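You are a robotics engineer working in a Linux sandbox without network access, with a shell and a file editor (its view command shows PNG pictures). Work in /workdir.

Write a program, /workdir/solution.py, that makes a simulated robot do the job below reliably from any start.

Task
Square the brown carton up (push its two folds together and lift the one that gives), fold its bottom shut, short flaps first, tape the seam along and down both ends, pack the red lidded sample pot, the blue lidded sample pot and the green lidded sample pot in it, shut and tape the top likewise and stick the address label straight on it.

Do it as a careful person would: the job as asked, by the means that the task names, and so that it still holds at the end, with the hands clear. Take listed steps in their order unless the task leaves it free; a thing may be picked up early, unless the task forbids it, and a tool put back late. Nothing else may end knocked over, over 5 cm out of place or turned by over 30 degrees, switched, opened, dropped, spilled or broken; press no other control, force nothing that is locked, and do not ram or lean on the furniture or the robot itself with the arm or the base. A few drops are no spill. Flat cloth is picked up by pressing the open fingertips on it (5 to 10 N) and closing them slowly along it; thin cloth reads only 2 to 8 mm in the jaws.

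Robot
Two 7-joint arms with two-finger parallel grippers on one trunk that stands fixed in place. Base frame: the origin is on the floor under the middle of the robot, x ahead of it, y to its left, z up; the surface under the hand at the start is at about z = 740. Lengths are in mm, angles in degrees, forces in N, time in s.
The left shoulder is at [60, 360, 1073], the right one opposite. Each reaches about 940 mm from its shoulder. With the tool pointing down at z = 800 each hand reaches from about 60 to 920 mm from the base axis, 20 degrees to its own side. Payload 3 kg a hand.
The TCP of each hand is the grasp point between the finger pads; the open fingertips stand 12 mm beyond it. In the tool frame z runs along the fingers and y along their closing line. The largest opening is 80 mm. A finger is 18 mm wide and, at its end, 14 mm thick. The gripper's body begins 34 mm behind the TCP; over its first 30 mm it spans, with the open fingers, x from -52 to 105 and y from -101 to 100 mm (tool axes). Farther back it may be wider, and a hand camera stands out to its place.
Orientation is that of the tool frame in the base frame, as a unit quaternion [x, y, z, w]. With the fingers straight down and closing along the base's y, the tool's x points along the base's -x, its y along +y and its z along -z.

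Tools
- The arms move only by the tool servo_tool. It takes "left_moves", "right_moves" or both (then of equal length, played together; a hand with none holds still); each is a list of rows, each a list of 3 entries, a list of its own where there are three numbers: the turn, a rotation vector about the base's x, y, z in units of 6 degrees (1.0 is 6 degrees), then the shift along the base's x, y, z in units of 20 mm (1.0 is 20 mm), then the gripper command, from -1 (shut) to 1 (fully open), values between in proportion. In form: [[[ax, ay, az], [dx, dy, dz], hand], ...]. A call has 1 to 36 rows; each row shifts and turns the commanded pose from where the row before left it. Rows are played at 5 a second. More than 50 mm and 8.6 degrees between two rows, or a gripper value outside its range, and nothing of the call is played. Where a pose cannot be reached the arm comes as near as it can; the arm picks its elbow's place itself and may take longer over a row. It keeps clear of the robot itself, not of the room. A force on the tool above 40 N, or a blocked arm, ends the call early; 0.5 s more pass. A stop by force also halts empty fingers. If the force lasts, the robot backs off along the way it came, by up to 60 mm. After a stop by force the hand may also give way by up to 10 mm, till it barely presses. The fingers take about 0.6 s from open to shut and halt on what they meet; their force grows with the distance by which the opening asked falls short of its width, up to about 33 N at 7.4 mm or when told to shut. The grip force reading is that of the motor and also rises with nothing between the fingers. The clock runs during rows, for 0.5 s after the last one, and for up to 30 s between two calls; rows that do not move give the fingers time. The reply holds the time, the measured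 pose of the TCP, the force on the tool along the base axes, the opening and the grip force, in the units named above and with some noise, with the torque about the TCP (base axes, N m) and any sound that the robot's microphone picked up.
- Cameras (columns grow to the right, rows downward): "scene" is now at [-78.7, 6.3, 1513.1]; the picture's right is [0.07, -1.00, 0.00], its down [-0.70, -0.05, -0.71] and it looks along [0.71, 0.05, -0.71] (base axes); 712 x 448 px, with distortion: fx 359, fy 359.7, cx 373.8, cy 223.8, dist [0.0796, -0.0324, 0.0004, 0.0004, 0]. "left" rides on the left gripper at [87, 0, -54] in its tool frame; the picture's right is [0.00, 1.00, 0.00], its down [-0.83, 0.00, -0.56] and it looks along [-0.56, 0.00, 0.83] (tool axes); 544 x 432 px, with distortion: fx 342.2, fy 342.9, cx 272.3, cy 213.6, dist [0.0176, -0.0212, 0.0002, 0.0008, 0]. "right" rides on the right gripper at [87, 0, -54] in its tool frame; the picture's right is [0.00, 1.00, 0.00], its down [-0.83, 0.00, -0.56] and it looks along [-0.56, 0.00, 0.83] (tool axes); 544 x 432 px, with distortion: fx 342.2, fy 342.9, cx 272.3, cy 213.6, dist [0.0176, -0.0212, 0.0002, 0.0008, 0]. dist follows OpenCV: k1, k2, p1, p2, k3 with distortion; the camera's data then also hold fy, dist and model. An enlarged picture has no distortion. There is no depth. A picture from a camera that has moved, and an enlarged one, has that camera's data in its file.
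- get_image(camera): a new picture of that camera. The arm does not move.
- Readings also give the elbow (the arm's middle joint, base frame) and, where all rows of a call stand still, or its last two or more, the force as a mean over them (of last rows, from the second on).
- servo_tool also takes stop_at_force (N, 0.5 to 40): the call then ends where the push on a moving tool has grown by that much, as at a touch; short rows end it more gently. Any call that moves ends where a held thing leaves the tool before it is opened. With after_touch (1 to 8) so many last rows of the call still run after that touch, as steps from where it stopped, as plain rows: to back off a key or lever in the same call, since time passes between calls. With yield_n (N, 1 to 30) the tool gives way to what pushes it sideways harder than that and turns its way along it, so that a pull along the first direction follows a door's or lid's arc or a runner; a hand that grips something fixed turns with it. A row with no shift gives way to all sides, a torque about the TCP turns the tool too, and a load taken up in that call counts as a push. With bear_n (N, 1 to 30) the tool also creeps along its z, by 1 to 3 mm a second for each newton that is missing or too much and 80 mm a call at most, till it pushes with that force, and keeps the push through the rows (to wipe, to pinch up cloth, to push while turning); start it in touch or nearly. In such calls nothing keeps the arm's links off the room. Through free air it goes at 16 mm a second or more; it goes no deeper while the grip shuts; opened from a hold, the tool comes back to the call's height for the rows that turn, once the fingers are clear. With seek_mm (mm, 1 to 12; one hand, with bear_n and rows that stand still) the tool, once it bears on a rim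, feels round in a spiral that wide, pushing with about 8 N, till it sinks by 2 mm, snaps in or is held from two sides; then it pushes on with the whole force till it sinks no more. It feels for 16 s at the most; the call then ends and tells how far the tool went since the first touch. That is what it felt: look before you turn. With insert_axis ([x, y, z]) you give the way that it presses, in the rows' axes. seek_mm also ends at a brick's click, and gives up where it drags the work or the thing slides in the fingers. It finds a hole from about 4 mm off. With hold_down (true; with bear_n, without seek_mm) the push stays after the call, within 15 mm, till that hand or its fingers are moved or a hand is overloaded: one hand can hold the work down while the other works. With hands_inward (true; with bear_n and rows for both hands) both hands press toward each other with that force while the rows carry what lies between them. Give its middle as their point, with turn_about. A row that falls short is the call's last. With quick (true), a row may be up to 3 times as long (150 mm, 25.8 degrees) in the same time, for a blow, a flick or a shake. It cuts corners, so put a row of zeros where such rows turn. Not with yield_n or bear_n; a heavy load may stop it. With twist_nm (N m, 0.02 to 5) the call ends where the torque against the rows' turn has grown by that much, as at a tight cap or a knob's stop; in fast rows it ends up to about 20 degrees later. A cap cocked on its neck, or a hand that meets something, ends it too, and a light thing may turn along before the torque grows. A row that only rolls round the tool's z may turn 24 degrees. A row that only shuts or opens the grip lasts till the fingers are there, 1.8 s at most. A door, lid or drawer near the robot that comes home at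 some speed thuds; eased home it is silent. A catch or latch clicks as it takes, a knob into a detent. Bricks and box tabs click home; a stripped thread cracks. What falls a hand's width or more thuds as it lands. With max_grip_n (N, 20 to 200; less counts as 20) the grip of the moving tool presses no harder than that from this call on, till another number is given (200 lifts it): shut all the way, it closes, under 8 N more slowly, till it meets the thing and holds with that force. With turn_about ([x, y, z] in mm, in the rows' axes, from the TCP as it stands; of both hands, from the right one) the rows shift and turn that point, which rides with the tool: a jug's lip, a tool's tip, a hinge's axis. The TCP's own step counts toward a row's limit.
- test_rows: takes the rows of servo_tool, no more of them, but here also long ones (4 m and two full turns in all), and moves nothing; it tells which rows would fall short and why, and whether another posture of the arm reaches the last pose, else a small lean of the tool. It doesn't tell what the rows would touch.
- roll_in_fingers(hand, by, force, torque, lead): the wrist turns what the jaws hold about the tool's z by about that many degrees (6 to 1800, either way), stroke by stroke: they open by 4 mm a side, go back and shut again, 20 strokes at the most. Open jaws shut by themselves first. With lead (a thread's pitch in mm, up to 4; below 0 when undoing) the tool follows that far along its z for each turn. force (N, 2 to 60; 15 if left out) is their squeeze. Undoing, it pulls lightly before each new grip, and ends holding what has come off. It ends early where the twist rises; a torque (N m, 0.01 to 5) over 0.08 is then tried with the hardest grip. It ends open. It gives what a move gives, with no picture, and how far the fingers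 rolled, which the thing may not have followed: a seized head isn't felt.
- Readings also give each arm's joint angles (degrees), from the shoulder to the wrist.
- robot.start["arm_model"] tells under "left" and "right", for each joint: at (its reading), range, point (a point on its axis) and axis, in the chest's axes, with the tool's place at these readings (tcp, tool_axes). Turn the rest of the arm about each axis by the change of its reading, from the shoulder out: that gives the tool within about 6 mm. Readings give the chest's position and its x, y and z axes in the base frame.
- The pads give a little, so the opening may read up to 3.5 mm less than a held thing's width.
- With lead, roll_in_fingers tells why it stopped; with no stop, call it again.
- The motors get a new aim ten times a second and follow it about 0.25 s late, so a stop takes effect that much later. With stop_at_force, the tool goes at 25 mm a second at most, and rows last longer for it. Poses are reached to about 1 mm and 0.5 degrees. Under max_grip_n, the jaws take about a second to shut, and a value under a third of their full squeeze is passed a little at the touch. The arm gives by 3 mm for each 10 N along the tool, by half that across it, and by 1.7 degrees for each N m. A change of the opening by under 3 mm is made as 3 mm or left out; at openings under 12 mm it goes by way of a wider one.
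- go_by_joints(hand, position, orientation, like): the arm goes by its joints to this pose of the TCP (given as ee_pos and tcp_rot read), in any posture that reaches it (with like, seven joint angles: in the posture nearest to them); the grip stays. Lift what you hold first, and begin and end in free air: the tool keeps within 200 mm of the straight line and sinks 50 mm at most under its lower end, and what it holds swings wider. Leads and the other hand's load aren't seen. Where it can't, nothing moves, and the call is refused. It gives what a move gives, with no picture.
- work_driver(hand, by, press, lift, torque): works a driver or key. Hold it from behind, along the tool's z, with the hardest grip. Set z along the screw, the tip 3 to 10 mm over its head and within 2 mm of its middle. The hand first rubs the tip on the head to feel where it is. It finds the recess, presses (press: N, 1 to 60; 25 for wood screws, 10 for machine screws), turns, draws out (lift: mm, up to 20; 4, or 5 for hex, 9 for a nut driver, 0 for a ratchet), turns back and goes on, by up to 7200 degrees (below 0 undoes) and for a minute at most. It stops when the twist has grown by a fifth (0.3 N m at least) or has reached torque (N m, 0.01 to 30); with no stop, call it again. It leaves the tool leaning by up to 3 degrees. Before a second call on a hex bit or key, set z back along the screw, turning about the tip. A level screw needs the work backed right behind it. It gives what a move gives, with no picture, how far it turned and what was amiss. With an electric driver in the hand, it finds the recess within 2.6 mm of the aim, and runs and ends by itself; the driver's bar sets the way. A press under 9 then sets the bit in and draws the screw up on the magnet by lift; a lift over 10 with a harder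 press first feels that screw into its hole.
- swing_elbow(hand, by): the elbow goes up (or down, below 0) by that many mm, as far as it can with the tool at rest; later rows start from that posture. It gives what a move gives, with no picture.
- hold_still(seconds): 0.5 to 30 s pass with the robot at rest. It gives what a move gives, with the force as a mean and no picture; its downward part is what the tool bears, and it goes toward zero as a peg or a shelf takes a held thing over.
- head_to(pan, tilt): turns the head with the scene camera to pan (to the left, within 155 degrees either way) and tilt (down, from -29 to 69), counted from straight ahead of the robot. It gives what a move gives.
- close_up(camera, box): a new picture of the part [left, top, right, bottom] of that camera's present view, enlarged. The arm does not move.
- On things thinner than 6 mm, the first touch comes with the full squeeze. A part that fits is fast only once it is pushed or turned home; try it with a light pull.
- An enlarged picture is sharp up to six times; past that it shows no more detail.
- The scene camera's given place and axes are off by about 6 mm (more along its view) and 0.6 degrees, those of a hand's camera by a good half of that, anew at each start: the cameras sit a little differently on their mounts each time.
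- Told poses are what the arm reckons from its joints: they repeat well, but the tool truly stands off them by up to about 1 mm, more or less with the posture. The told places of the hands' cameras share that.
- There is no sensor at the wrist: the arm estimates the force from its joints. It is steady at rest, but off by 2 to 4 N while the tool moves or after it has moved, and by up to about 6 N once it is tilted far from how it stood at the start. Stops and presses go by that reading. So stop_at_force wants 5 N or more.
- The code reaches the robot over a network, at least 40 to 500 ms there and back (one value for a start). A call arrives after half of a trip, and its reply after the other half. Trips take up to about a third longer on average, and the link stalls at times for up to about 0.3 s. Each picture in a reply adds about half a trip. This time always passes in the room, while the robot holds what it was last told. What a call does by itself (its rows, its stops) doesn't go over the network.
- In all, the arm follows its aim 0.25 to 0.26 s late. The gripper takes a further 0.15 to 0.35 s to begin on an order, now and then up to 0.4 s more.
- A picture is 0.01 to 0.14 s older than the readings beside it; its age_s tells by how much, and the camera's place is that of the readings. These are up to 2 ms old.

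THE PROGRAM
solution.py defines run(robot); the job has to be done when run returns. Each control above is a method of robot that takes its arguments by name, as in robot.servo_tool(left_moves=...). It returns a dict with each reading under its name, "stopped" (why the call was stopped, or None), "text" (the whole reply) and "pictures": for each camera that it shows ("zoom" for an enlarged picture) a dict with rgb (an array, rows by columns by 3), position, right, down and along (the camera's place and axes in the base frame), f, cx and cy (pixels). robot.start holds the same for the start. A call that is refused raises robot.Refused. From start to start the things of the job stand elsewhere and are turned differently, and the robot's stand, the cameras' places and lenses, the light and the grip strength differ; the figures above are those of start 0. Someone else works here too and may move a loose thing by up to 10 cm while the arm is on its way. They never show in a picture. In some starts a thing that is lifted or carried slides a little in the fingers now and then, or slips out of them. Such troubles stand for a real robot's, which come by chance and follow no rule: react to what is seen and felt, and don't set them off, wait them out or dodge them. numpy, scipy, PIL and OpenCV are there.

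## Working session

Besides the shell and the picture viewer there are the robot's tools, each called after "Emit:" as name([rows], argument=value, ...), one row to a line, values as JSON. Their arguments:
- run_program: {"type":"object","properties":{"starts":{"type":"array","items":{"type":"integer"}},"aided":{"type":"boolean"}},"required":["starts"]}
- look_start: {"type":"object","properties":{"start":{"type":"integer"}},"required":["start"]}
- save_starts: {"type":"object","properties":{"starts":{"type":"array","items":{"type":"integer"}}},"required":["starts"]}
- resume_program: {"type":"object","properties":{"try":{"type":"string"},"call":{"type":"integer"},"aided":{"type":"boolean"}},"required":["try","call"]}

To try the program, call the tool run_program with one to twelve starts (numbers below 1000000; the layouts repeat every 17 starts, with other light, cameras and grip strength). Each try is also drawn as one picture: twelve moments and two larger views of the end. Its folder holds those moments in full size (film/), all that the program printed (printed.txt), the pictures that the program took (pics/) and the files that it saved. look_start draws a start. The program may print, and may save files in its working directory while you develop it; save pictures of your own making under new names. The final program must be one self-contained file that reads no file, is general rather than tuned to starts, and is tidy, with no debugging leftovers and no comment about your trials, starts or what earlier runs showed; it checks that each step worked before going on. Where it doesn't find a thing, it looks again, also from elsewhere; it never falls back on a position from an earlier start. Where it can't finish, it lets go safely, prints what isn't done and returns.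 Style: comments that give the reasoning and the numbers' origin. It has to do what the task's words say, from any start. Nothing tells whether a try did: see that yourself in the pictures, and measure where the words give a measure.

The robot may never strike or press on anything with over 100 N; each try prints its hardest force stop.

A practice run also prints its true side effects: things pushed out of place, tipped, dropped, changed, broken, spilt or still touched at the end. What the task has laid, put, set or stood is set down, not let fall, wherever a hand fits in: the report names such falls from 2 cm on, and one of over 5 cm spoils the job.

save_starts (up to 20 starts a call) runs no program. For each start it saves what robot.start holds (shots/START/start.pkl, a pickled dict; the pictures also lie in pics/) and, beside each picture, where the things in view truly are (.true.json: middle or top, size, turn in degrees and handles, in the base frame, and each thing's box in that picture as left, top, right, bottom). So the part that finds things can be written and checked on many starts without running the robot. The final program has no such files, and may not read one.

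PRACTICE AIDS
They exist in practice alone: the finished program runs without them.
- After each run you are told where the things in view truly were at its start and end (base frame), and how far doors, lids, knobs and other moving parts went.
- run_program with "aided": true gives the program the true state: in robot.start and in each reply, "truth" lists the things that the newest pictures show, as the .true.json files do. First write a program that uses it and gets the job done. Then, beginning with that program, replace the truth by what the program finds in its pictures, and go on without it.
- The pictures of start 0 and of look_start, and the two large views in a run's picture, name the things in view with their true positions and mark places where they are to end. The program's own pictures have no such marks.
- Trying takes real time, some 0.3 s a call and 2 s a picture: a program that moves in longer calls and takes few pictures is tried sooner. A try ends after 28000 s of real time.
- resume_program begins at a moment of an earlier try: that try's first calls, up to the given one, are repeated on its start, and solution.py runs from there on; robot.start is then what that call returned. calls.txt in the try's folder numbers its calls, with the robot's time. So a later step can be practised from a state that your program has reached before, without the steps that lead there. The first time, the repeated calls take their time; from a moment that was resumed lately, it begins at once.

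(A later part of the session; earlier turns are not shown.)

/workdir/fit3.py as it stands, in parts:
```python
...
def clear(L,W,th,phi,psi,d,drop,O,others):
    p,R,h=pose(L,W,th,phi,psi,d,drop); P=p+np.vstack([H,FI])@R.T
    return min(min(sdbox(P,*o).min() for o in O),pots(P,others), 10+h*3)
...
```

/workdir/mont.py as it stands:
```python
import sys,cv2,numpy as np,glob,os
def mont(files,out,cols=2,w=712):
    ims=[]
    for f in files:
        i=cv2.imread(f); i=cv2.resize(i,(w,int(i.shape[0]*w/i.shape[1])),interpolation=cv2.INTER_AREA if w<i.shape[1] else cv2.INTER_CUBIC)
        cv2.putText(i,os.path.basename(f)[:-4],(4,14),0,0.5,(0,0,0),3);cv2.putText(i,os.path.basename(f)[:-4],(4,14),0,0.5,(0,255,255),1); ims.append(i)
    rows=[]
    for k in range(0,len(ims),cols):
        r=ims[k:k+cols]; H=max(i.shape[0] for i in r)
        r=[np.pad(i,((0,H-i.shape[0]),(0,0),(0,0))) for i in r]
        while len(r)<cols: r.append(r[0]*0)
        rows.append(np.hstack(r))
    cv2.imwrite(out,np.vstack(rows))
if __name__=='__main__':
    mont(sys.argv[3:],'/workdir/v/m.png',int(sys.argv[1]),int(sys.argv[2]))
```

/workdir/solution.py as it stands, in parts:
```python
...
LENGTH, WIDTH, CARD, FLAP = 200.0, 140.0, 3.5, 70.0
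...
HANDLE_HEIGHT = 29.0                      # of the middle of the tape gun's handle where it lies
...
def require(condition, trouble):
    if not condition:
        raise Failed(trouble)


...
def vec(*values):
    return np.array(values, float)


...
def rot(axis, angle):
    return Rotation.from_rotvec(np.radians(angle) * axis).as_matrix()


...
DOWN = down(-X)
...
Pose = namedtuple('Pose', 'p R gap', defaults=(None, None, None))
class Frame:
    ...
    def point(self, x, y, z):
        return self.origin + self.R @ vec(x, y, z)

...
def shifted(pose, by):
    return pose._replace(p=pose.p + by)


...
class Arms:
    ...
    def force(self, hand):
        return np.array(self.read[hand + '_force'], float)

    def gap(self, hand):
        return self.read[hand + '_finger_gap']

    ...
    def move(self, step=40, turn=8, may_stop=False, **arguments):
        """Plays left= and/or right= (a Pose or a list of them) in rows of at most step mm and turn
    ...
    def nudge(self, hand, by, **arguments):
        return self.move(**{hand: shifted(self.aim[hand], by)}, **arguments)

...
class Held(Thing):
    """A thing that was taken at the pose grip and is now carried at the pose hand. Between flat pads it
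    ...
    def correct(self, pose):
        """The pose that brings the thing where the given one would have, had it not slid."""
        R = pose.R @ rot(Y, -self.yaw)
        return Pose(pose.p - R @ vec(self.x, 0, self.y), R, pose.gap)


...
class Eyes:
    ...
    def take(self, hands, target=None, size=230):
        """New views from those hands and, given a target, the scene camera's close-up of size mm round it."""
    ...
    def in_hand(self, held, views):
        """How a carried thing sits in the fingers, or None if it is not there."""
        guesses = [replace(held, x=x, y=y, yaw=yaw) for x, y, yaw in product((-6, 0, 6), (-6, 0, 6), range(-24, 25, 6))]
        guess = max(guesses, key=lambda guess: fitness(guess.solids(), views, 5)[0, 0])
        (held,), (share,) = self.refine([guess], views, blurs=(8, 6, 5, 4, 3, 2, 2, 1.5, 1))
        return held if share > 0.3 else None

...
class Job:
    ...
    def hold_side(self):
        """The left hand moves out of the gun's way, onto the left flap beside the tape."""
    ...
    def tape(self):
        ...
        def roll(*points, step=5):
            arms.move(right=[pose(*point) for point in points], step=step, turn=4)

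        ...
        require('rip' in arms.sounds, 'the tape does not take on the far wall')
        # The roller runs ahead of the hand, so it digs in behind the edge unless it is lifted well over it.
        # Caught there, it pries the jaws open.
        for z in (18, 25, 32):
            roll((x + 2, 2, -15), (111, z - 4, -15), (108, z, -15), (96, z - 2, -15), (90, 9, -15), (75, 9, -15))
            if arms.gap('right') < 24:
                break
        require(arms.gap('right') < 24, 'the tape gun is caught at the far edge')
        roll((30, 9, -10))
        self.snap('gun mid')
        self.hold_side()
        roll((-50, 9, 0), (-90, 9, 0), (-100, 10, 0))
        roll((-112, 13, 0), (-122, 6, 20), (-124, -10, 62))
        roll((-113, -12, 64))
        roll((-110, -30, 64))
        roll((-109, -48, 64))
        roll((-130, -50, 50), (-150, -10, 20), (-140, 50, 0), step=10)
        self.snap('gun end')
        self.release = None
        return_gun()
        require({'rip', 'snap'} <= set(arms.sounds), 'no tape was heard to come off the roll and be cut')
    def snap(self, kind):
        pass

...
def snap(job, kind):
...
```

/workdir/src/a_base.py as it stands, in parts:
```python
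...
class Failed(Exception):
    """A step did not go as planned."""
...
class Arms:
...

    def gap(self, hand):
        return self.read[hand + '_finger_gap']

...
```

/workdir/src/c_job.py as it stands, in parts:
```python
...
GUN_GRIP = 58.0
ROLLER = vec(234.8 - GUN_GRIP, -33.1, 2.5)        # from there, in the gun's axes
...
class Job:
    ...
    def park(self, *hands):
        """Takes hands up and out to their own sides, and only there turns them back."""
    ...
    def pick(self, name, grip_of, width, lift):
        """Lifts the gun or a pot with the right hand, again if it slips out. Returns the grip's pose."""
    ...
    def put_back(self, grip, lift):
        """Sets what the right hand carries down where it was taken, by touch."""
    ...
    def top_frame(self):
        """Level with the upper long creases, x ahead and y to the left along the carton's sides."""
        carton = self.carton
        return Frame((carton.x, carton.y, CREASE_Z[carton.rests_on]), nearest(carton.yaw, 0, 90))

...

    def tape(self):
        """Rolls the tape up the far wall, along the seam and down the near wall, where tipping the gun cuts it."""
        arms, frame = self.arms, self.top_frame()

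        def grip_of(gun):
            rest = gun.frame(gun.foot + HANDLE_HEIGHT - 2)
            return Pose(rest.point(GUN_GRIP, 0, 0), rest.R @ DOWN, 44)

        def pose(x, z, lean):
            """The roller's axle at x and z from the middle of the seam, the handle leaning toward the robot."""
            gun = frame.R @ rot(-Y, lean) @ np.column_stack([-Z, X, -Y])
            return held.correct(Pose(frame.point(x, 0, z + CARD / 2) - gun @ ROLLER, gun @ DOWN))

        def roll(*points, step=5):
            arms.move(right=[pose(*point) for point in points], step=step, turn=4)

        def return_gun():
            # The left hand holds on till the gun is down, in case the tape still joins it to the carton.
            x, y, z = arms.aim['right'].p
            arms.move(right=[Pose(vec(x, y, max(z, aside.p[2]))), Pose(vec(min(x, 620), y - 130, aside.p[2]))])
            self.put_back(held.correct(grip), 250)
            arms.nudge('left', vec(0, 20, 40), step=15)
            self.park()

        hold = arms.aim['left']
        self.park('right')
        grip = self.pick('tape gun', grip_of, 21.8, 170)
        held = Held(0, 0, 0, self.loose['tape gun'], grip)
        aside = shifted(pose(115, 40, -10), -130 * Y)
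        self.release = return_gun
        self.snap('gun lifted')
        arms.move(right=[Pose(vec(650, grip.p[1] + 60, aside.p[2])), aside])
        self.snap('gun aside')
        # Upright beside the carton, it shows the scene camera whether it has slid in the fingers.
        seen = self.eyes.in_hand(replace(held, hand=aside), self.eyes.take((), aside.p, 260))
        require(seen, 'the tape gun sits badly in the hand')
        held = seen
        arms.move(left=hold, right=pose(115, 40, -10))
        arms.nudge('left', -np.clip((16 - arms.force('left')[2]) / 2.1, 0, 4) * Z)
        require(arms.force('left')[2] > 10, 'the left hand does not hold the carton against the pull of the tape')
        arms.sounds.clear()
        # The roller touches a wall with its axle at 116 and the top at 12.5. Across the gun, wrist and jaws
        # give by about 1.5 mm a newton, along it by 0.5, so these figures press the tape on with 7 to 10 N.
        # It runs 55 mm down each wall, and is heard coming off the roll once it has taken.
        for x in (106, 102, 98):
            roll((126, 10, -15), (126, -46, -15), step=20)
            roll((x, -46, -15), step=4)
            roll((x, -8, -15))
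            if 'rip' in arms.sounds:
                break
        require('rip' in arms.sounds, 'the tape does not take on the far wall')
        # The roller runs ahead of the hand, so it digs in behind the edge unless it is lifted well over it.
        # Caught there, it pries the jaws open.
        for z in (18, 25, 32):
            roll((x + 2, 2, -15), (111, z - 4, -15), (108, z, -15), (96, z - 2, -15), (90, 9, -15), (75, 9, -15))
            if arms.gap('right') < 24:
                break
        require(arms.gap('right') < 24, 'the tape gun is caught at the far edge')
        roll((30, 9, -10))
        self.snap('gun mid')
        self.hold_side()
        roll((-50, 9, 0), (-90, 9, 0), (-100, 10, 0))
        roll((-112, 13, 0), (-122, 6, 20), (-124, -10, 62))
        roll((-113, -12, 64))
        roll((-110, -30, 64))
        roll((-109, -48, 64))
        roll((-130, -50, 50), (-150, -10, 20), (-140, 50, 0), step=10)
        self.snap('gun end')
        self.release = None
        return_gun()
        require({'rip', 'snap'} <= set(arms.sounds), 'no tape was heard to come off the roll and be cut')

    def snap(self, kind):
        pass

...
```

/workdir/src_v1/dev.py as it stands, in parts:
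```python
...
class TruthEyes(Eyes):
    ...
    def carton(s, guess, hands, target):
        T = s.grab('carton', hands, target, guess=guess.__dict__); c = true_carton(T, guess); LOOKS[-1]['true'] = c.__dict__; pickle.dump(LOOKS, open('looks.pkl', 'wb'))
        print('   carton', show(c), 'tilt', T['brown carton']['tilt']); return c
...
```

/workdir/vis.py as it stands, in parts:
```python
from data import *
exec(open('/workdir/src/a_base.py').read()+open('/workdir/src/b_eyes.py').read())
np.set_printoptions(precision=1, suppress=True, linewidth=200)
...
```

```bash
cd /workdir && ./mk forces=1 l0=1374 l1=1381 stop=6 from 68:10 5 && python3 - <<'P'
s=open('solution.py').read()
s=s.replace("""        roll((30, 9, -10))
        self.snap('gun mid')
        self.hold_side()
        roll((-50, 9, 0), (-90, 9, 0), (-100, 10, 0))
""","""        for a, b in ((75, 63), (55, 35)): roll((a, 18, -15), (b, 18, -15), (b, 9, -15), (b - 8, 9, -15))
        self.hold_side()
        for a, b in ((27, -1), (-9, -45), (-53, -98)): roll((a, 18, -15), (b, 18, -15), (b, 9, -15), (b - 8, 9, -15))
        roll((-100, 10, 0))
""")
open('solution.py','w').write(s)
P
```

```text
resume 068_start10 call 88
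```

Emit:
resume_program(try="068_start10", call=88, aided=true)

```text
start 10: the program ran to its end; ended at 301 s after 67 calls; force stops 0; side effects: none; picture: runs/074_start10/film.png
truly, at the start (base frame, mm): brown carton middle [675.0, 57.0, 742.0], turned -92.0 degrees; red lidded sample pot middle [587.0, -212.0, 770.0], turned -92.0 degrees; brown carton inside top [626.0, 59.0, 813.0], turned -92.0 degrees; blue lidded sample pot middle [667.0, -215.0, 770.0], turned -92.0 degrees; green lidded sample pot middle [746.0, -218.0, 770.0], turned -92.0 degrees; address label middle [757.0, 294.0, 823.0], turned -97.0 degrees; brown carton left bottom flap middle [589.0, 90.0, 748.0], turned to 0.0 degrees (shut 90.0, open 0.0); brown carton front bottom flap middle [584.0, 60.0, 742.0], turned to 0.0 degrees (shut 90.0, open 0.0); brown carton left wall middle [676.0, 87.0, 748.0], turned to 2.0 degrees (shut 90.0, open 0.0); brown carton right bottom flap middle [583.0, -110.0, 744.0], turned to -0.0 degrees (shut 90.0, open 0.0); brown carton back bottom flap middle [580.0, -80.0, 751.0], turned to 0.0 degrees (shut 90.0, open 0.0); red tape gun middle [700.0, -341.0, 777.0], turned -2.0 degrees; brown carton left top flap middle [764.0, 85.0, 748.0], turned to 0.0 degrees (shut 90.0, open 0.0); sample board middle [708.0, -302.0, 744.0], turned -92.0 degrees; brown carton right wall middle [671.0, -113.0, 744.0], turned to 2.0 degrees (shut 90.0, open 0.0); brown carton back wall middle [672.0, -83.0, 751.0], turned to 178.0 degrees (shut 90.0, open 0.0)
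truly, at the end (base frame, mm): brown carton middle [600.0, -70.0, 866.0], turned -2.0 degrees; red lidded sample pot middle [586.0, -212.0, 770.0], turned -93.0 degrees; brown carton inside top [603.0, 1.0, 916.0], turned -2.0 degrees; blue lidded sample pot middle [666.0, -216.0, 770.0], turned -93.0 degrees; green lidded sample pot middle [745.0, -219.0, 770.0], turned -93.0 degrees; address label middle [757.0, 294.0, 823.0], turned -97.0 degrees; brown carton front bottom flap middle [601.0, -35.0, 922.0], turned to 90.2 degrees (shut 90.0, open 0.0); brown carton back bottom flap middle [611.0, 37.0, 922.0], turned to 90.3 degrees (shut 90.0, open 0.0); brown carton left bottom flap middle [540.0, 2.0, 918.0], turned to 90.7 degrees (shut 90.0, open 0.0); brown carton back wall middle [612.0, 73.0, 866.0], turned to 92.8 degrees (shut 90.0, open 0.0); brown carton right bottom flap middle [672.0, 1.0, 918.0], turned to 90.4 degrees (shut 90.0, open 0.0); brown carton left wall middle [504.0, 5.0, 866.0], turned to 87.2 degrees (shut 90.0, open 0.0); brown carton right wall middle [708.0, -2.0, 866.0], turned to 87.2 degrees (shut 90.0, open 0.0); brown carton front top flap middle [600.0, -70.0, 775.0], turned to 0.3 degrees (shut 90.0, open 0.0); brown carton left top flap middle [504.0, 5.0, 779.0], turned to 0.0 degrees (shut 90.0, open 0.0); brown carton back top flap middle [612.0, 72.0, 775.0], turned to 1.4 degrees (shut 90.0, open 0.0)
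truly, parts that move: brown carton left bottom flap turns from 90 (shut) to 0 (open) degrees: 0 at the start, 0 to 90.8 on the way, 90.7 at the end; brown carton front bottom flap turns from 90 (shut) to 0 (open) degrees: 0 at the start, -0.3 to 90.4 on the way, 90.2 at the end; brown carton left wall turns from 90 (shut) to 0 (open) degrees: 2 at the start, 2 to 87.5 on the way, 87.2 at the end; brown carton right bottom flap turns from 90 (shut) to 0 (open) degrees: -0 at the start, -0 to 90.5 on the way, 90.4 at the end; brown carton back bottom flap turns from 90 (shut) to 0 (open) degrees: 0 at the start, 0 to 90.4 on the way, 90.3 at the end; brown carton left top flap turns from 90 (shut) to 0 (open) degrees: 0 at the start, 0 to 0 on the way, 0 at the end; brown carton right wall turns from 90 (shut) to 0 (open) degrees: 2 at the start, 2 to 87.5 on the way, 87.2 at the end; brown carton back wall turns from 90 (shut) to 0 (open) degrees: 178 at the start, 92.5 to 178 on the way, 92.8 at the end
5 shut and tape the bottom [call 88 t170]
   look hold_seam flaps [605.9 4.6 -4.9 87.2 90. 90. 42.1 90. ] err [ 0.4 0. -0.3 -0.6 -0.5 -0.7 -0.3 -0.3] q 0.44
   look hold_seam flaps [604.6 1. -1.9 87.1 90. 90. 90. 90. ] err [-0.4 -0.3 0.4 -0.3 -0.4 -0.7 -0.3 -0.3] q 0.52
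   joints right [34.6, -9.9, -30.1, 126.9, -5.4, 61.6, 7.9] -> [2.2, -8.2, 1.3, 126.6, 0.1, 61.8, 3.2] off [-0.5  0.6  0.4] 1.8s 
   find approach tape gun [ 604.7 -354.5 -2.7] err [-0.3 0.5 -0.7] q 0.84 best 0.74
   still tape gun [ 607.1 -354.6 -2.4] err [ 2.1 0.4 -0.4] q 0.83 d 2.5
    gun lifted [-1.1 -0.7 -0.5] y -0 22.1 FL [-3.9 -0.3 14.3] [599.0, -70.0, 866.0]
    gun aside [-0.4  0.1  0.4] y 1 21.8 FL [-5.4 -0.4 15. ] [599.0, -70.0, 866.0]
   in hand held [-0.3 -1.2 0.7] q 0.51
    F ('tape', 1374) [-3.0, -1.2, 16.6] [1.6, 0.5, -0.7] 21.8 [ 757.   -1. 1097.] ['heard: rip'] [0.46, 0.38, 0.14] 
    F ('tape', 1378) [-3.9, 0.0, 17.3] [1.2, -1.9, 2.4] 21.8 [ 737.   -0. 1098.] ['heard: rip'] [0.26, 0.34, 0.21] 
    F ('tape', 1378) [-3.6, 0.0, 17.1] [1.3, -0.9, 1.3] 21.8 [ 709.    1. 1098.] ['heard: rip'] [0.25, 0.46, 0.14] 
    F ('tape', 1380) [-6.1, 2.6, 16.7] [1.7, -1.2, -0.1] 21.8 [ 673.    2. 1097.] ['heard: rip'] [0.5, 0.52, 0.33] 
    F ('tape', 1380) [-5.4, 2.3, 16.2] [1.8, -0.7, 1.0] 21.8 [ 629.    3. 1097.] ['heard: rip'] [0.4, 0.43, 0.2] 
    F ('tape', 1380) [-5.7, 2.4, 16.7] [-1.0, -1.5, -4.9] 21.8 [ 576.    5. 1095.] ['heard: rip'] [0.25, 0.19, -0.11] 
    F ('tape', 1381) [-4.3, 1.8, 15.6] [-0.9, 0.6, -4.2] 22.1 [ 537.    6. 1111.] [] [0.35, 0.43, 0.06] 
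   heard 143 ('tape', 1386)  snap
    gun end [-2.  -0.2  0.4] y -0 21.8 FL [-3.5  1.7 16.4] [600.0, -70.0, 866.0]
   look seal flaps [605.9 0.8 -2. 86.7 90. 90. 90. 90. ] err [-0.1 -0.7 -0. -0.4 -0.4 -0.7 -0.3 -0.2] q 0.36
   fmax 19 9 ['rip', 'rip', 'rip', 'rip', 'rip', 'rip', 'rip', 'rip', 'rip', 'rip', 'snap']
```

```bash
cd /workdir && python3 - <<'P'
import cv2,numpy as np,glob
from mont import mont
fs=[]
for r in ('073_start10','074_start10'):
    p=sorted(glob.glob('runs/%s/pics/*.png'%r),key=lambda f:int(f.split('/')[-1].split('_')[0]))
    for cam in ('right','zoom'):
        f=[x for x in p if cam in x][-1]
        im=cv2.imread(f); h,w=im.shape[:2]
        im=im[int(h*.1):int(h*.9),int(w*.2):int(w*.85)]
        im=np.uint8(255*(im/255.)**0.7)
        o='v/%s_%s.png'%(r[:3],cam); cv2.imwrite(o,im); fs.append(o)
mont(fs,'v/m.png',4,420)
P
```

```text
(no output)
```

View /workdir/v/m.png

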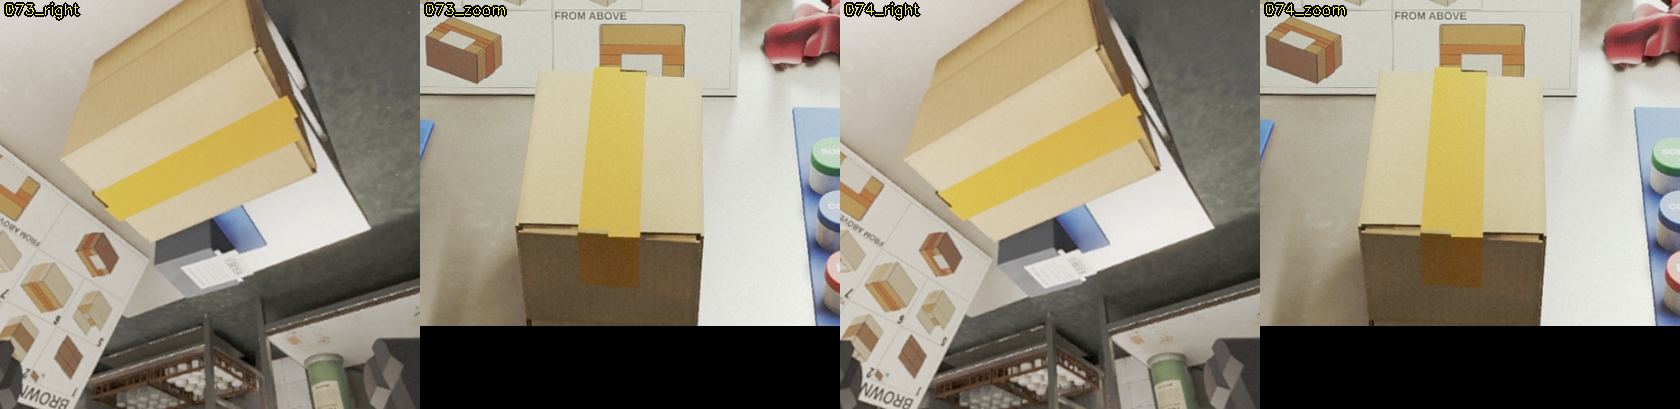

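```bash
cd /workdir && python3 - <<'P'
s=open('src/c_job.py').read()
a=s.index("    def tape(self):"); b=s.index("    def snap(self, kind):")
new='''    def tape(self):
        """Fetches the gun, tapes the seam while the left hand holds the carton, and puts the gun back."""
        arms, frame = self.arms, self.top_frame()

        def grip_of(gun):
            rest = gun.frame(gun.foot + HANDLE_HEIGHT - 2)
            return Pose(rest.point(GUN_GRIP, 0, 0), rest.R @ DOWN, 44)

        def pose(x, z, lean):
            """The roller's axle at x and z from the middle of the seam, the handle leaning toward the robot."""
            gun = frame.R @ rot(-Y, lean) @ np.column_stack([-Z, X, -Y])
            return held.correct(Pose(frame.point(x, 0, z + CARD / 2) - gun @ ROLLER, gun @ DOWN))

        def return_gun():
            # The left hand holds on till the gun is down, in case the tape still joins it to the carton.
            x, y, z = arms.aim['right'].p
            arms.move(right=[Pose(vec(x, y, max(z, aside.p[2]))), Pose(vec(min(x, 620), y - 130, aside.p[2]))])
            self.put_back(held.correct(grip), 250)
            arms.nudge('left', vec(0, 20, 40), step=15)
            self.park()

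        hold = arms.aim['left']
        self.park('right')
        grip = self.pick('tape gun', grip_of, 21.8, 170)
        held = Held(0, 0, 0, self.loose['tape gun'], grip)
        aside = shifted(pose(115, 40, -10), -130 * Y)
        self.release = return_gun
        self.snap('gun lifted')
        arms.move(right=[Pose(vec(650, grip.p[1] + 60, aside.p[2])), aside])
        self.snap('gun aside')
        # Upright beside the carton, it shows the scene camera whether it has slid in the fingers.
        seen = self.eyes.in_hand(replace(held, hand=aside), self.eyes.take((), aside.p, 260))
        require(seen, 'the tape gun sits badly in the hand')
        held = seen
        arms.move(left=hold, right=pose(115, 40, -10))
        arms.nudge('left', -np.clip((16 - arms.force('left')[2]) / 2.1, 0, 4) * Z)
        require(arms.force('left')[2] > 10, 'the left hand does not hold the carton against the pull of the tape')
        whole = self.lay_strip(pose, 0, self.hold_side) or self.lay_strip(pose, 2)
        self.snap('gun end')
        self.release = None
        return_gun()
        require(whole, 'the tape does not run from wall to wall in one piece')

    def lay_strip(self, pose, harder, halfway=lambda: None):
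        """Rolls one strip up the far wall, along the seam and down the near wall, and pulls it off there.
        Returns whether it was heard to run off the roll (a rip every 30 mm) on all three and to part only then.

        The roller touches a wall with its axle at x = 116 and the top at z = 12.5. Across the gun, wrist and
        jaws give by about 1.5 mm a newton, along it by 0.5, so these figures press the tape on with about 7 N.
        The tails stop short of the walls' middle, which leaves room for those of the other seam."""
        arms, tail = self.arms, -47

        def roll(*points, step=5):
            arms.sounds.clear()
            arms.move(right=[pose(*point) for point in points], step=step, turn=4)
            return set(arms.sounds)

        for x in (106 - harder, 102 - harder, 98 - harder):
            roll((126, 40, -15), (126, tail, -15), step=20)
            roll((x, tail, -15), step=4)
            heard = [roll((x, -8, -15))]
            if 'rip' in heard[0]:
                break
            roll((126, -8, -15))
        require('rip' in heard[0], 'the tape does not take on the far wall')
        # A roller that runs ahead of the hand digs in behind the edge and pries the jaws open. With a lean of
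        # 12 degrees it trails just behind the hand and climbs over.
        heard.append(roll((x + 2, 2, -8), (110, 6, 5), (107, 10, 12), (100, 10, 12), (90, 9, 5)))
        require(arms.gap('right') < 25, 'the tape gun is caught at the far edge')
        heard[1] |= roll((30, 9, -10))
        self.snap('gun mid')
        halfway()
        heard[1] |= roll((-50, 9, 0), (-90, 9, 0), (-100, 10, 0))
        # The roller lays no tape if the gun stands more than about 38 degrees off square to the wall.
        heard[1] |= roll((-112, 13, 0), (-122, 6, 20), (-124, -10, 62), (-112, -10, 64))
        heard.append(roll((-108 + harder, -20, 64), (-107 + harder, tail - 1, 64)))
        roll((-130, tail, 50), (-150, -10, 20), (-140, 50, 0), (-110, 70, 0), step=10)
        return all(sounds == {'rip'} for sounds in heard)

'''
s=s[:a]+new+s[b:]
open('src/c_job.py','w').write(s)
P
./mk from 68:10 5 >/dev/null; l0=$(grep -n "def lay_strip" solution.py | cut -d: -f1); ./mk forces=1 l0=$l0 l1=$((l0+40)) gunx=3 stop=6 from 68:10 5
```

```text
resume 068_start10 call 88
```

Emit:
resume_program(try="068_start10", call=88, aided=true)

```text
start 10: the program ran to its end; ended at 343 s after 82 calls; force stops 0; side effects: none; picture: runs/075_start10/film.png
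truly, at the start (base frame, mm): brown carton middle [675.0, 57.0, 742.0], turned -92.0 degrees; red lidded sample pot middle [587.0, -212.0, 770.0], turned -92.0 degrees; brown carton inside top [626.0, 59.0, 813.0], turned -92.0 degrees; blue lidded sample pot middle [667.0, -215.0, 770.0], turned -92.0 degrees; green lidded sample pot middle [746.0, -218.0, 770.0], turned -92.0 degrees; address label middle [757.0, 294.0, 823.0], turned -97.0 degrees; brown carton left bottom flap middle [589.0, 90.0, 748.0], turned to 0.0 degrees (shut 90.0, open 0.0); brown carton front bottom flap middle [584.0, 60.0, 742.0], turned to 0.0 degrees (shut 90.0, open 0.0); brown carton left wall middle [676.0, 87.0, 748.0], turned to 2.0 degrees (shut 90.0, open 0.0); brown carton right bottom flap middle [583.0, -110.0, 744.0], turned to -0.0 degrees (shut 90.0, open 0.0); brown carton back bottom flap middle [580.0, -80.0, 751.0], turned to 0.0 degrees (shut 90.0, open 0.0); red tape gun middle [700.0, -341.0, 777.0], turned -2.0 degrees; brown carton left top flap middle [764.0, 85.0, 748.0], turned to 0.0 degrees (shut 90.0, open 0.0); sample board middle [708.0, -302.0, 744.0], turned -92.0 degrees; brown carton right wall middle [671.0, -113.0, 744.0], turned to 2.0 degrees (shut 90.0, open 0.0); brown carton back wall middle [672.0, -83.0, 751.0], turned to 178.0 degrees (shut 90.0, open 0.0)
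truly, at the end (base frame, mm): brown carton middle [321.0, -69.0, 85.0], turned -152.0 degrees; red lidded sample pot middle [587.0, -212.0, 770.0], turned -93.0 degrees; blue lidded sample pot middle [666.0, -216.0, 770.0], turned -93.0 degrees; green lidded sample pot middle [744.0, -220.0, 770.0], turned -93.0 degrees; address label middle [757.0, 294.0, 823.0], turned -97.0 degrees; red tape gun middle [712.0, -345.0, 778.0], turned -3.0 degrees; label feeder middle [790.0, 290.0, 785.0], turned -97.0 degrees; sample board middle [707.0, -303.0, 745.0], turned -93.0 degrees
truly, parts that move: brown carton left bottom flap turns from 90 (shut) to 0 (open) degrees: 0 at the start, 0 to 90.8 on the way, 90.7 at the end; brown carton front bottom flap turns from 90 (shut) to 0 (open) degrees: 0 at the start, -0.3 to 90.4 on the way, 90.3 at the end; brown carton left wall turns from 90 (shut) to 0 (open) degrees: 2 at the start, 2 to 87.5 on the way, 87.2 at the end; brown carton right bottom flap turns from 90 (shut) to 0 (open) degrees: -0 at the start, -0 to 90.5 on the way, 90.4 at the end; brown carton back bottom flap turns from 90 (shut) to 0 (open) degrees: 0 at the start, 0 to 90.4 on the way, 90.3 at the end; brown carton left top flap turns from 90 (shut) to 0 (open) degrees: 0 at the start, 0 to 0 on the way, 0 at the end; brown carton right wall turns from 90 (shut) to 0 (open) degrees: 2 at the start, 2 to 87.5 on the way, 87.2 at the end; brown carton back wall turns from 90 (shut) to 0 (open) degrees: 178 at the start, 92.5 to 178 on the way, 92.8 at the end
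4, -1.1, -6.4] 21.8 [ 382.   13. 1052.] [] [0.34, 0.28, 0.02] 
    F ('lay_strip', 1394) [-2.6, 2.6, 1.2] [1.1, 0.9, -6.9] 21.8 [ 350.   14. 1019.] [] [0.3, 0.28, 0.21] 
    F ('lay_strip', 1395) [-2.2, 2.5, 1.1] [0.5, -0.1, -5.4] 21.8 [355.  14. 981.] [] [0.36, 0.17, 0.3] 
    F ('lay_strip', 1396) [-3.0, 2.1, 1.3] [-1.8, -0.7, -8.7] 21.8 [ 527.    7. 1167.] [] [0.55, -0.06, -0.1] 
    F ('lay_strip', 1378) [-2.4, 2.1, 1.8] [0.5, 0.3, -6.5] 21.8 [ 806.   -3. 1035.] [] [0.25, -0.16, 0.22] 
    F ('lay_strip', 1379) [-2.5, 2.1, 1.8] [1.1, -0.4, -6.6] 21.8 [ 784.   -2. 1035.] [] [0.43, 0.15, 0.25] 
    F ('lay_strip', 1380) [-2.4, 1.9, 1.7] [-0.2, -0.8, -7.0] 21.8 [ 784.   -3. 1074.] [] [0.4, 0.01, 0.16] 
    F ('lay_strip', 1383) [-2.6, 2.0, 1.9] [-0.4, 0.3, -6.1] 21.8 [ 806.   -4. 1074.] [] [0.21, 0.01, 0.13] 
    F ('lay_strip', 1378) [-3.0, 1.8, 1.6] [-0.5, -0.3, -7.2] 21.8 [ 806.   -4. 1035.] [] [0.4, -0.12, 0.04] 
    F ('lay_strip', 1379) [-3.1, 1.4, 1.6] [0.5, -0.3, -7.7] 21.8 [ 780.   -3. 1035.] [] [0.53, 0.03, 0.23] 
    F ('lay_strip', 1380) [-3.1, 1.4, 1.6] [0.5, -1.0, -6.9] 21.8 [ 780.   -3. 1074.] [] [0.34, 0.1, 0.22] 
    F ('lay_strip', 1383) [-3.0, 1.4, 1.6] [-0.5, -0.9, -7.0] 21.8 [ 806.   -4. 1074.] [] [0.39, 0.07, -0.04] 
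    F ('lay_strip', 1378) [-3.1, 1.3, 1.6] [-1.1, -2.0, -6.0] 21.8 [ 806.   -4. 1035.] [] [0.27, -0.02, 0.03] 
    F ('lay_strip', 1379) [-3.2, 1.5, 1.6] [0.2, -1.1, -6.9] 21.8 [ 776.   -3. 1035.] [] [0.47, 0.17, 0.25] 
    F ('lay_strip', 1380) [-3.1, 1.5, 1.6] [0.0, -1.5, -7.3] 21.8 [ 777.   -4. 1074.] [] [0.43, -0.09, 0.08] 
    F ('lay_strip', 1383) [-3.2, 1.6, 1.5] [-0.4, -0.6, -6.6] 21.8 [ 806.   -4. 1075.] [] [0.41, 0.08, -0.09] 
Trying again: the tape does not take on the far wall.
! not found look flaps [597.7 40.8 -0.1 90.1 90. 90. 90. 90. ] err [nan nan 0. 0. 0. 0. 0. 0.] q 0.15 best 0.20
! not found look flaps [738.8 127.3 -10.5 88.7 90. 90. 90. 90. ] err [nan nan 0. 0. 0. 0. 0. 0.] q 0.06 best 0.18
! not found look flaps [598.4 43.8 3.8 87. 90. 90. 90. 90. ] err [nan nan 0. 0. 0. 0. 0. 0.] q 0.09 best 0.18
! not found look flaps [599.9 117.8 2.9 86.4 90. 90. 90. 90. ] err [nan nan 0. 0. 0. 0. 0. 0.] q 0.08 best 0.20
! not found look flaps [598.4 44.8 4.3 86.5 90. 90. 90. 90. ] err [nan nan 0. 0. 0. 0. 0. 0.] q 0.07 best 0.17
! not found look flaps [743.7 129.1 -9.2 87. 90. 90. 90. 90. ] err [nan nan 0. 0. 0. 0. 0. 0.] q 0.06 best 0.19
FAILED 5 (Failed('the carton is not to be seen'), [791, 1630, 1658, 833])
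```

```bash
cd /workdir && head -20 runs/075_start10/log.txt | cut -c1-200
```

```text
5 shut and tape the bottom [call 88 t170]
   look hold_seam flaps [605.8 4.9 -4.9 87.5 90. 90. 42.5 90. ] err [ 0.3 0.1 -0.3 -0.3 -0.5 -0.7 0.1 -0.3] q 0.43
   look hold_seam flaps [604.5 1. -2. 87.3 90. 90. 90. 90. ] err [-0.5 -0.6 0.4 -0.3 -0.4 -0.7 -0.3 -0.3] q 0.53
   joints right [32.9, -9.7, -28.5, 126.9, -4.9, 61.6, 7.7] -> [1.5, -8.3, 1.9, 126.7, 0.2, 61.4, 3.2] off [0.4 0.3 0.2] 1.7s 
   find approach tape gun [ 604.7 -354.4 -2.7] err [-0.3 0.6 -0.7] q 0.84 best 0.74
   still tape gun [ 607. -354.5 -2.5] err [ 2. 0.5 -0.5] q 0.81 d 2.4
    gun lifted [-0.3 -1.4  0.1] y -0 22.1 FL [-4.7  0.2 15.2] [599.0, -70.0, 866.0]
    gun aside [-0.4 -0.9  0.2] y 0 21.8 FL [-5.6  0.2 15.4] [599.0, -70.0, 866.0]
   in hand held [-0.2 -0.8 0.2] q 0.52
    F ('lay_strip', 1378) [-3.9, -0.2, 16.2] [-0.4, -1.1, -5.2] 21.8 [ 808.   -2. 1035.] [] [0.25, -0.02, 0.02] 
    F ('lay_strip', 1379) [-4.0, 0.4, 16.0] [5.7, 1.0, -7.1] 22.4 [ 790.   -4. 1036.] ['heard: rip'] [0.53, -0.62, 0.16] 
    F ('lay_strip', 1380) [-4.4, 0.6, 16.9] [3.0, -0.9, -7.9] 22.4 [ 790.   -3. 1075.] ['heard: rip'] [0.44, -0.56, -0.01] 
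    F ('lay_strip', 1387) [-3.3, 0.6, 15.9] [5.3, -0.3, -3.9] 23.4 [ 714.    0. 1111.] ['heard: rip, rip'] [0.33, -0.87, 0.07] 
    F ('lay_strip', 1389) [-7.2, 0.8, 17.8] [10.0, -1.1, -5.8] 31.7 [ 701.   -0. 1098.] ['heard: rip'] [0.38, -1.25, 0.32] 
!   slid gun mid [-11.1  -1.2   0.2] y -20 31.7 FL [-7.2  0.8 17.8] [598.0, -70.0, 867.0]
   heard 131 ('hold_side', 1307)  rip, snap
!   heard 132 ('hold_side', 1308)  thud
    F ('lay_strip', 1392) [-2.9, 1.3, 0.9] [1.4, -0.2, -6.2] 21.8 [ 538.    8. 1108.] [] [0.29, 0.11, 0.14] 
    F ('lay_strip', 1394) [-2.7, 1.8, 1.9] [-0.4, -1.1, -6.4] 21.8 [ 382.   13. 1052.] [] [0.34, 0.28, 0.02] 
    F ('lay_strip', 1394) [-2.6, 2.6, 1.2] [1.1, 0.9, -6.9] 21.8 [ 350.   14. 1019.] [] [0.3, 0.28, 0.21] 
```

```bash
cd /workdir && python3 - <<'P'
s=open('src/c_job.py').read()
s=s.replace("""            roll((126, 40, -15), (126, tail, -15), step=20)
            roll((x, tail, -15), step=4)
""","""            roll((126, 40, -15), (126, tail, -15), step=20)
            free = arms.torque('right')[1]
            roll((x, tail, -15), step=4)
""")
s=s.replace("""        # A roller that runs ahead of the hand digs in behind the edge and pries the jaws open. With a lean of
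        # 12 degrees it trails just behind the hand and climbs over.
        heard.append(roll((x + 2, 2, -8), (110, 6, 5), (107, 10, 12), (100, 10, 12), (90, 9, 5)))
        require(arms.gap('right') < 25, 'the tape gun is caught at the far edge')
""","""        # The jaws cannot force the roller over the edge, so it is lifted over. Held back there, it twists the
        # wrist by about -0.8 N m, against +0.4 on the top.
        heard.append(set())
        for z in (14, 20, 26):
            heard[1] |= roll((x + 2, z - 12, -8), (110, z - 5, 5), (107, z, 12), (100, z, 12), (92, 9, 8))
            if arms.torque('right')[1] > free - 0.2:
                break
        else:
            raise Failed('the tape gun is caught at the far edge')
""")
open('src/c_job.py','w').write(s)
s=open('src/a_base.py').read()
s=s.replace("""    def gap(self, hand):""","""    def torque(self, hand):
        return np.array(self.read[hand + '_wrist_torque'], float)

    def gap(self, hand):""")
open('src/a_base.py','w').write(s)
P
./mk from 68:10 5 >/dev/null; l0=$(grep -n "def lay_strip" solution.py | cut -d: -f1); ./mk quiet tries=1 forces=1 l0=$l0 l1=$((l0+45)) gunx=3 stop=6 from 68:10 5
```

```text
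resume 068_start10 call 88
```

Emit:
resume_program(try="068_start10", call=88, aided=true)

```text
start 10: the program ran to its end; ended at 311 s after 67 calls; force stops 0; side effects: none; picture: runs/076_start10/film.png
truly, at the start (base frame, mm): brown carton middle [675.0, 57.0, 742.0], turned -92.0 degrees; red lidded sample pot middle [587.0, -212.0, 770.0], turned -92.0 degrees; brown carton inside top [626.0, 59.0, 813.0], turned -92.0 degrees; blue lidded sample pot middle [667.0, -215.0, 770.0], turned -92.0 degrees; green lidded sample pot middle [746.0, -218.0, 770.0], turned -92.0 degrees; address label middle [757.0, 294.0, 823.0], turned -97.0 degrees; brown carton left bottom flap middle [589.0, 90.0, 748.0], turned to 0.0 degrees (shut 90.0, open 0.0); brown carton front bottom flap middle [584.0, 60.0, 742.0], turned to 0.0 degrees (shut 90.0, open 0.0); brown carton left wall middle [676.0, 87.0, 748.0], turned to 2.0 degrees (shut 90.0, open 0.0); brown carton right bottom flap middle [583.0, -110.0, 744.0], turned to -0.0 degrees (shut 90.0, open 0.0); brown carton back bottom flap middle [580.0, -80.0, 751.0], turned to 0.0 degrees (shut 90.0, open 0.0); red tape gun middle [700.0, -341.0, 777.0], turned -2.0 degrees; brown carton left top flap middle [764.0, 85.0, 748.0], turned to 0.0 degrees (shut 90.0, open 0.0); sample board middle [708.0, -302.0, 744.0], turned -92.0 degrees; brown carton right wall middle [671.0, -113.0, 744.0], turned to 2.0 degrees (shut 90.0, open 0.0); brown carton back wall middle [672.0, -83.0, 751.0], turned to 178.0 degrees (shut 90.0, open 0.0)
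truly, at the end (base frame, mm): brown carton middle [601.0, -71.0, 866.0], turned -2.0 degrees; red lidded sample pot middle [587.0, -212.0, 770.0], turned -93.0 degrees; brown carton inside top [603.0, 1.0, 916.0], turned -2.0 degrees; blue lidded sample pot middle [666.0, -215.0, 770.0], turned -92.0 degrees; green lidded sample pot middle [746.0, -219.0, 770.0], turned -92.0 degrees; address label middle [757.0, 294.0, 823.0], turned -97.0 degrees; brown carton front bottom flap middle [602.0, -35.0, 922.0], turned to 90.3 degrees (shut 90.0, open 0.0); brown carton back bottom flap middle [610.0, 37.0, 922.0], turned to 90.3 degrees (shut 90.0, open 0.0); brown carton left bottom flap middle [540.0, 1.0, 918.0], turned to 90.7 degrees (shut 90.0, open 0.0); brown carton back wall middle [611.0, 73.0, 866.0], turned to 92.8 degrees (shut 90.0, open 0.0); brown carton right bottom flap middle [672.0, 1.0, 918.0], turned to 90.4 degrees (shut 90.0, open 0.0); brown carton left wall middle [504.0, 4.0, 866.0], turned to 87.2 degrees (shut 90.0, open 0.0); brown carton right wall middle [708.0, -2.0, 866.0], turned to 87.2 degrees (shut 90.0, open 0.0); brown carton front top flap middle [601.0, -70.0, 775.0], turned to 0.4 degrees (shut 90.0, open 0.0); brown carton left top flap middle [504.0, 4.0, 779.0], turned to 0.0 degrees (shut 90.0, open 0.0); brown carton back top flap middle [611.0, 72.0, 775.0], turned to 1.5 degrees (shut 90.0, open 0.0)
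truly, parts that move: brown carton left bottom flap turns from 90 (shut) to 0 (open) degrees: 0 at the start, 0 to 90.8 on the way, 90.7 at the end; brown carton front bottom flap turns from 90 (shut) to 0 (open) degrees: 0 at the start, -0.3 to 90.4 on the way, 90.3 at the end; brown carton left wall turns from 90 (shut) to 0 (open) degrees: 2 at the start, 2 to 87.5 on the way, 87.2 at the end; brown carton right bottom flap turns from 90 (shut) to 0 (open) degrees: -0 at the start, -0 to 90.5 on the way, 90.4 at the end; brown carton back bottom flap turns from 90 (shut) to 0 (open) degrees: 0 at the start, 0 to 90.4 on the way, 90.3 at the end; brown carton left top flap turns from 90 (shut) to 0 (open) degrees: 0 at the start, 0 to 0 on the way, 0 at the end; brown carton right wall turns from 90 (shut) to 0 (open) degrees: 2 at the start, 2 to 87.5 on the way, 87.2 at the end; brown carton back wall turns from 90 (shut) to 0 (open) degrees: 178 at the start, 92.5 to 178 on the way, 92.8 at the end
!   slid gun mid [-2.8 -0.2  0.4] y 2 22.7 FL [-3.2 -0.2 16.4] [599.0, -71.0, 866.0]
```

```bash
cd /workdir && tail -n +7 runs/076_start10/log.txt | cut -c1-160 | head -30
```

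```text
    gun lifted [-0.1 -0.7  0.1] y -0 22.1 FL [-2.4 -0.8 14.8] [599.0, -71.0, 866.0]
    gun aside [-0.3 -0.2  0.7] y -0 21.8 FL [-2.9 -0.5 15.1] [599.0, -71.0, 866.0]
   in hand held [-0.3 -1.3 0.4] q 0.50
    F ('lay_strip', 1381) [-3.3, -0.9, 17.1] [0.7, -0.9, -5.0] 21.8 [ 807.   -3. 1036.] [] [0.1, 0.06, 0.21] 
    F ('lay_strip', 1383) [-4.2, -0.1, 17.0] [5.6, -1.6, -6.5] 22.4 [ 788.   -2. 1036.] ['heard: rip'] [0.38, -0.8, 0.22] 
    F ('lay_strip', 1384) [-4.8, 0.1, 17.4] [5.6, -0.6, -7.9] 22.4 [ 789.   -2. 1074.] [] [0.39, -0.67, 0.23] 
    F ('lay_strip', 1387) [-3.0, -0.5, 16.9] [-1.2, 0.4, -6.5] 22.1 [ 807.   -2. 1074.] ['heard: rip'] [0.29, -0.05, -0.09] 
   heard 129 ('lay_strip', 1381)  snap
    F ('lay_strip', 1381) [-3.3, -0.8, 17.0] [-0.2, -1.4, -5.1] 22.1 [ 806.   -2. 1036.] ['heard: snap'] [0.13, 0.02, -0.03] 
    F ('lay_strip', 1383) [-3.9, -0.2, 17.1] [6.8, -2.1, -5.5] 23.0 [ 785.   -3. 1037.] ['heard: rip'] [0.38, -0.74, 0.24] 
    F ('lay_strip', 1384) [-4.7, -0.3, 17.1] [4.9, -1.4, -8.2] 23.0 [ 784.   -3. 1075.] ['heard: rip'] [0.45, -0.47, 0.26] 
    F ('lay_strip', 1393) [-3.6, -0.4, 17.0] [4.5, 0.7, -1.7] 23.0 [ 707.   -1. 1110.] ['heard: rip'] [0.31, -0.74, 0.14] 
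    F ('lay_strip', 1393) [-2.8, -0.3, 16.3] [1.4, -2.7, 13.9] 22.1 [ 705.    1. 1118.] ['heard: rip, rip'] [-0.01, -0.14, 0.07] 
    F ('lay_strip', 1398) [-3.2, -0.2, 16.4] [2.4, 0.0, 6.4] 22.7 [ 698.    2. 1102.] ['heard: rip'] [0.17, 0.65, 0.34] 
!   slid gun mid [-2.8 -0.2  0.4] y 2 22.7 FL [-3.2 -0.2 16.4] [599.0, -71.0, 866.0]
    F ('lay_strip', 1401) [-5.4, 2.2, 16.4] [0.9, 1.0, -6.8] 22.7 [ 537.    4. 1107.] ['heard: rip, rip, rip, rip'] [0.55, 0.18, 0.3] 
    F ('lay_strip', 1403) [-5.2, 2.2, 16.5] [0.5, -0.5, -5.9] 22.1 [ 381.    8. 1052.] [] [0.29, 0.33, 0.15] 
    F ('lay_strip', 1403) [-4.1, 1.9, 16.8] [-5.7, -1.0, -4.6] 22.4 [ 347.    9. 1017.] ['heard: rip'] [0.24, 0.63, 0.07] 
    F ('lay_strip', 1404) [-3.0, 1.3, 15.5] [-3.7, -1.1, -3.8] 23.0 [353.   9. 980.] ['heard: rip'] [0.12, 0.76, 0.25] 
   heard 143 ('lay_strip', 1405)  snap
    F ('lay_strip', 1405) [-3.0, 1.6, 15.6] [-0.4, -0.7, -7.3] 21.8 [ 526.    4. 1166.] ['heard: snap'] [0.36, 0.03, -0.01] 
    gun end [-4.1 -0.5 -0.5] y -0 21.8 FL [-3.   1.6 15.6] [601.0, -71.0, 866.0]
   look seal flaps [606.1 0.5 -1.6 86.6 90. 90. 90. 90. ] err [ 0.1 -0.5 0.1 -1.1 -0.4 -0.7 -0.3 -0.3] q 0.36
   fmax 18 14 ['snap']
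```

```bash
cd /workdir && python3 - <<'P'
s=open('src/c_job.py').read()
a=s.index("        for x in (106 - harder"); b=s.index("        self.snap('gun mid')")
s=s[:a]+"""        for x in (106 - harder, 102 - harder, 98 - harder):
            roll((126, 30, -15), (126, tail, -15), step=20)
            free = arms.torque('right')[1]
            heard = [roll((x, tail, -15), (x, -12, -15), (125, -8, -15))]
            if 'rip' in heard[0]:
                break
        require('rip' in heard[0], 'the tape does not take on the far wall')
        # The jaws cannot force the roller over an edge, so it goes round through the air and draws the tape
        # after it. Held back at the far edge it would twist the wrist by -0.8 N m, against +0.4 on the top.
        heard.append(roll((124, 10, -15), (113, 19, -15), (99, 19, -15), (97, 9, -15), (85, 9, -15)))
        require(arms.torque('right')[1] > free - 0.2, 'the tape gun is caught at the far edge')
        heard[1] |= roll((30, 9, -10))
"""+s[b:]
open('src/c_job.py','w').write(s)
P
./mk from 68:10 5 >/dev/null; l0=$(grep -n "def lay_strip" solution.py | cut -d: -f1); ./mk quiet tries=1 forces=1 l0=$l0 l1=$((l0+45)) gunx=3 stop=6 from 68:10 5
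```

```text
resume 068_start10 call 88
```

Emit:
resume_program(try="068_start10", call=88, aided=true)

```text
start 10: the program ran to its end; ended at 295 s after 61 calls; force stops 0; side effects: none; picture: runs/077_start10/film.png
truly, at the start (base frame, mm): brown carton middle [675.0, 57.0, 742.0], turned -92.0 degrees; red lidded sample pot middle [587.0, -212.0, 770.0], turned -92.0 degrees; brown carton inside top [626.0, 59.0, 813.0], turned -92.0 degrees; blue lidded sample pot middle [667.0, -215.0, 770.0], turned -92.0 degrees; green lidded sample pot middle [746.0, -218.0, 770.0], turned -92.0 degrees; address label middle [757.0, 294.0, 823.0], turned -97.0 degrees; brown carton left bottom flap middle [589.0, 90.0, 748.0], turned to 0.0 degrees (shut 90.0, open 0.0); brown carton front bottom flap middle [584.0, 60.0, 742.0], turned to 0.0 degrees (shut 90.0, open 0.0); brown carton left wall middle [676.0, 87.0, 748.0], turned to 2.0 degrees (shut 90.0, open 0.0); brown carton right bottom flap middle [583.0, -110.0, 744.0], turned to -0.0 degrees (shut 90.0, open 0.0); brown carton back bottom flap middle [580.0, -80.0, 751.0], turned to 0.0 degrees (shut 90.0, open 0.0); red tape gun middle [700.0, -341.0, 777.0], turned -2.0 degrees; brown carton left top flap middle [764.0, 85.0, 748.0], turned to 0.0 degrees (shut 90.0, open 0.0); sample board middle [708.0, -302.0, 744.0], turned -92.0 degrees; brown carton right wall middle [671.0, -113.0, 744.0], turned to 2.0 degrees (shut 90.0, open 0.0); brown carton back wall middle [672.0, -83.0, 751.0], turned to 178.0 degrees (shut 90.0, open 0.0)
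truly, at the end (base frame, mm): brown carton middle [601.0, -70.0, 866.0], turned -2.0 degrees; red lidded sample pot middle [587.0, -212.0, 770.0], turned -93.0 degrees; brown carton inside top [603.0, 1.0, 916.0], turned -2.0 degrees; blue lidded sample pot middle [666.0, -215.0, 770.0], turned -93.0 degrees; green lidded sample pot middle [746.0, -219.0, 770.0], turned -93.0 degrees; address label middle [757.0, 294.0, 823.0], turned -97.0 degrees; brown carton front bottom flap middle [602.0, -35.0, 922.0], turned to 90.3 degrees (shut 90.0, open 0.0); brown carton back bottom flap middle [611.0, 37.0, 922.0], turned to 90.3 degrees (shut 90.0, open 0.0); brown carton left bottom flap middle [540.0, 2.0, 918.0], turned to 90.7 degrees (shut 90.0, open 0.0); brown carton back wall middle [612.0, 73.0, 866.0], turned to 92.8 degrees (shut 90.0, open 0.0); brown carton right bottom flap middle [673.0, 1.0, 918.0], turned to 90.4 degrees (shut 90.0, open 0.0); brown carton left wall middle [505.0, 5.0, 866.0], turned to 87.2 degrees (shut 90.0, open 0.0); brown carton right wall middle [708.0, -2.0, 866.0], turned to 87.2 degrees (shut 90.0, open 0.0); brown carton front top flap middle [601.0, -70.0, 775.0], turned to 0.5 degrees (shut 90.0, open 0.0); brown carton left top flap middle [505.0, 5.0, 779.0], turned to 0.0 degrees (shut 90.0, open 0.0); brown carton back top flap middle [612.0, 72.0, 775.0], turned to 1.3 degrees (shut 90.0, open 0.0)
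truly, parts that move: brown carton left bottom flap turns from 90 (shut) to 0 (open) degrees: 0 at the start, 0 to 90.8 on the way, 90.7 at the end; brown carton front bottom flap turns from 90 (shut) to 0 (open) degrees: 0 at the start, -0.3 to 90.4 on the way, 90.3 at the end; brown carton left wall turns from 90 (shut) to 0 (open) degrees: 2 at the start, 2 to 87.5 on the way, 87.2 at the end; brown carton right bottom flap turns from 90 (shut) to 0 (open) degrees: -0 at the start, -0 to 90.5 on the way, 90.4 at the end; brown carton back bottom flap turns from 90 (shut) to 0 (open) degrees: 0 at the start, 0 to 90.4 on the way, 90.3 at the end; brown carton left top flap turns from 90 (shut) to 0 (open) degrees: 0 at the start, 0 to 0 on the way, 0 at the end; brown carton right wall turns from 90 (shut) to 0 (open) degrees: 2 at the start, 2 to 87.5 on the way, 87.2 at the end; brown carton back wall turns from 90 (shut) to 0 (open) degrees: 178 at the start, 92.5 to 178 on the way, 92.8 at the end
```

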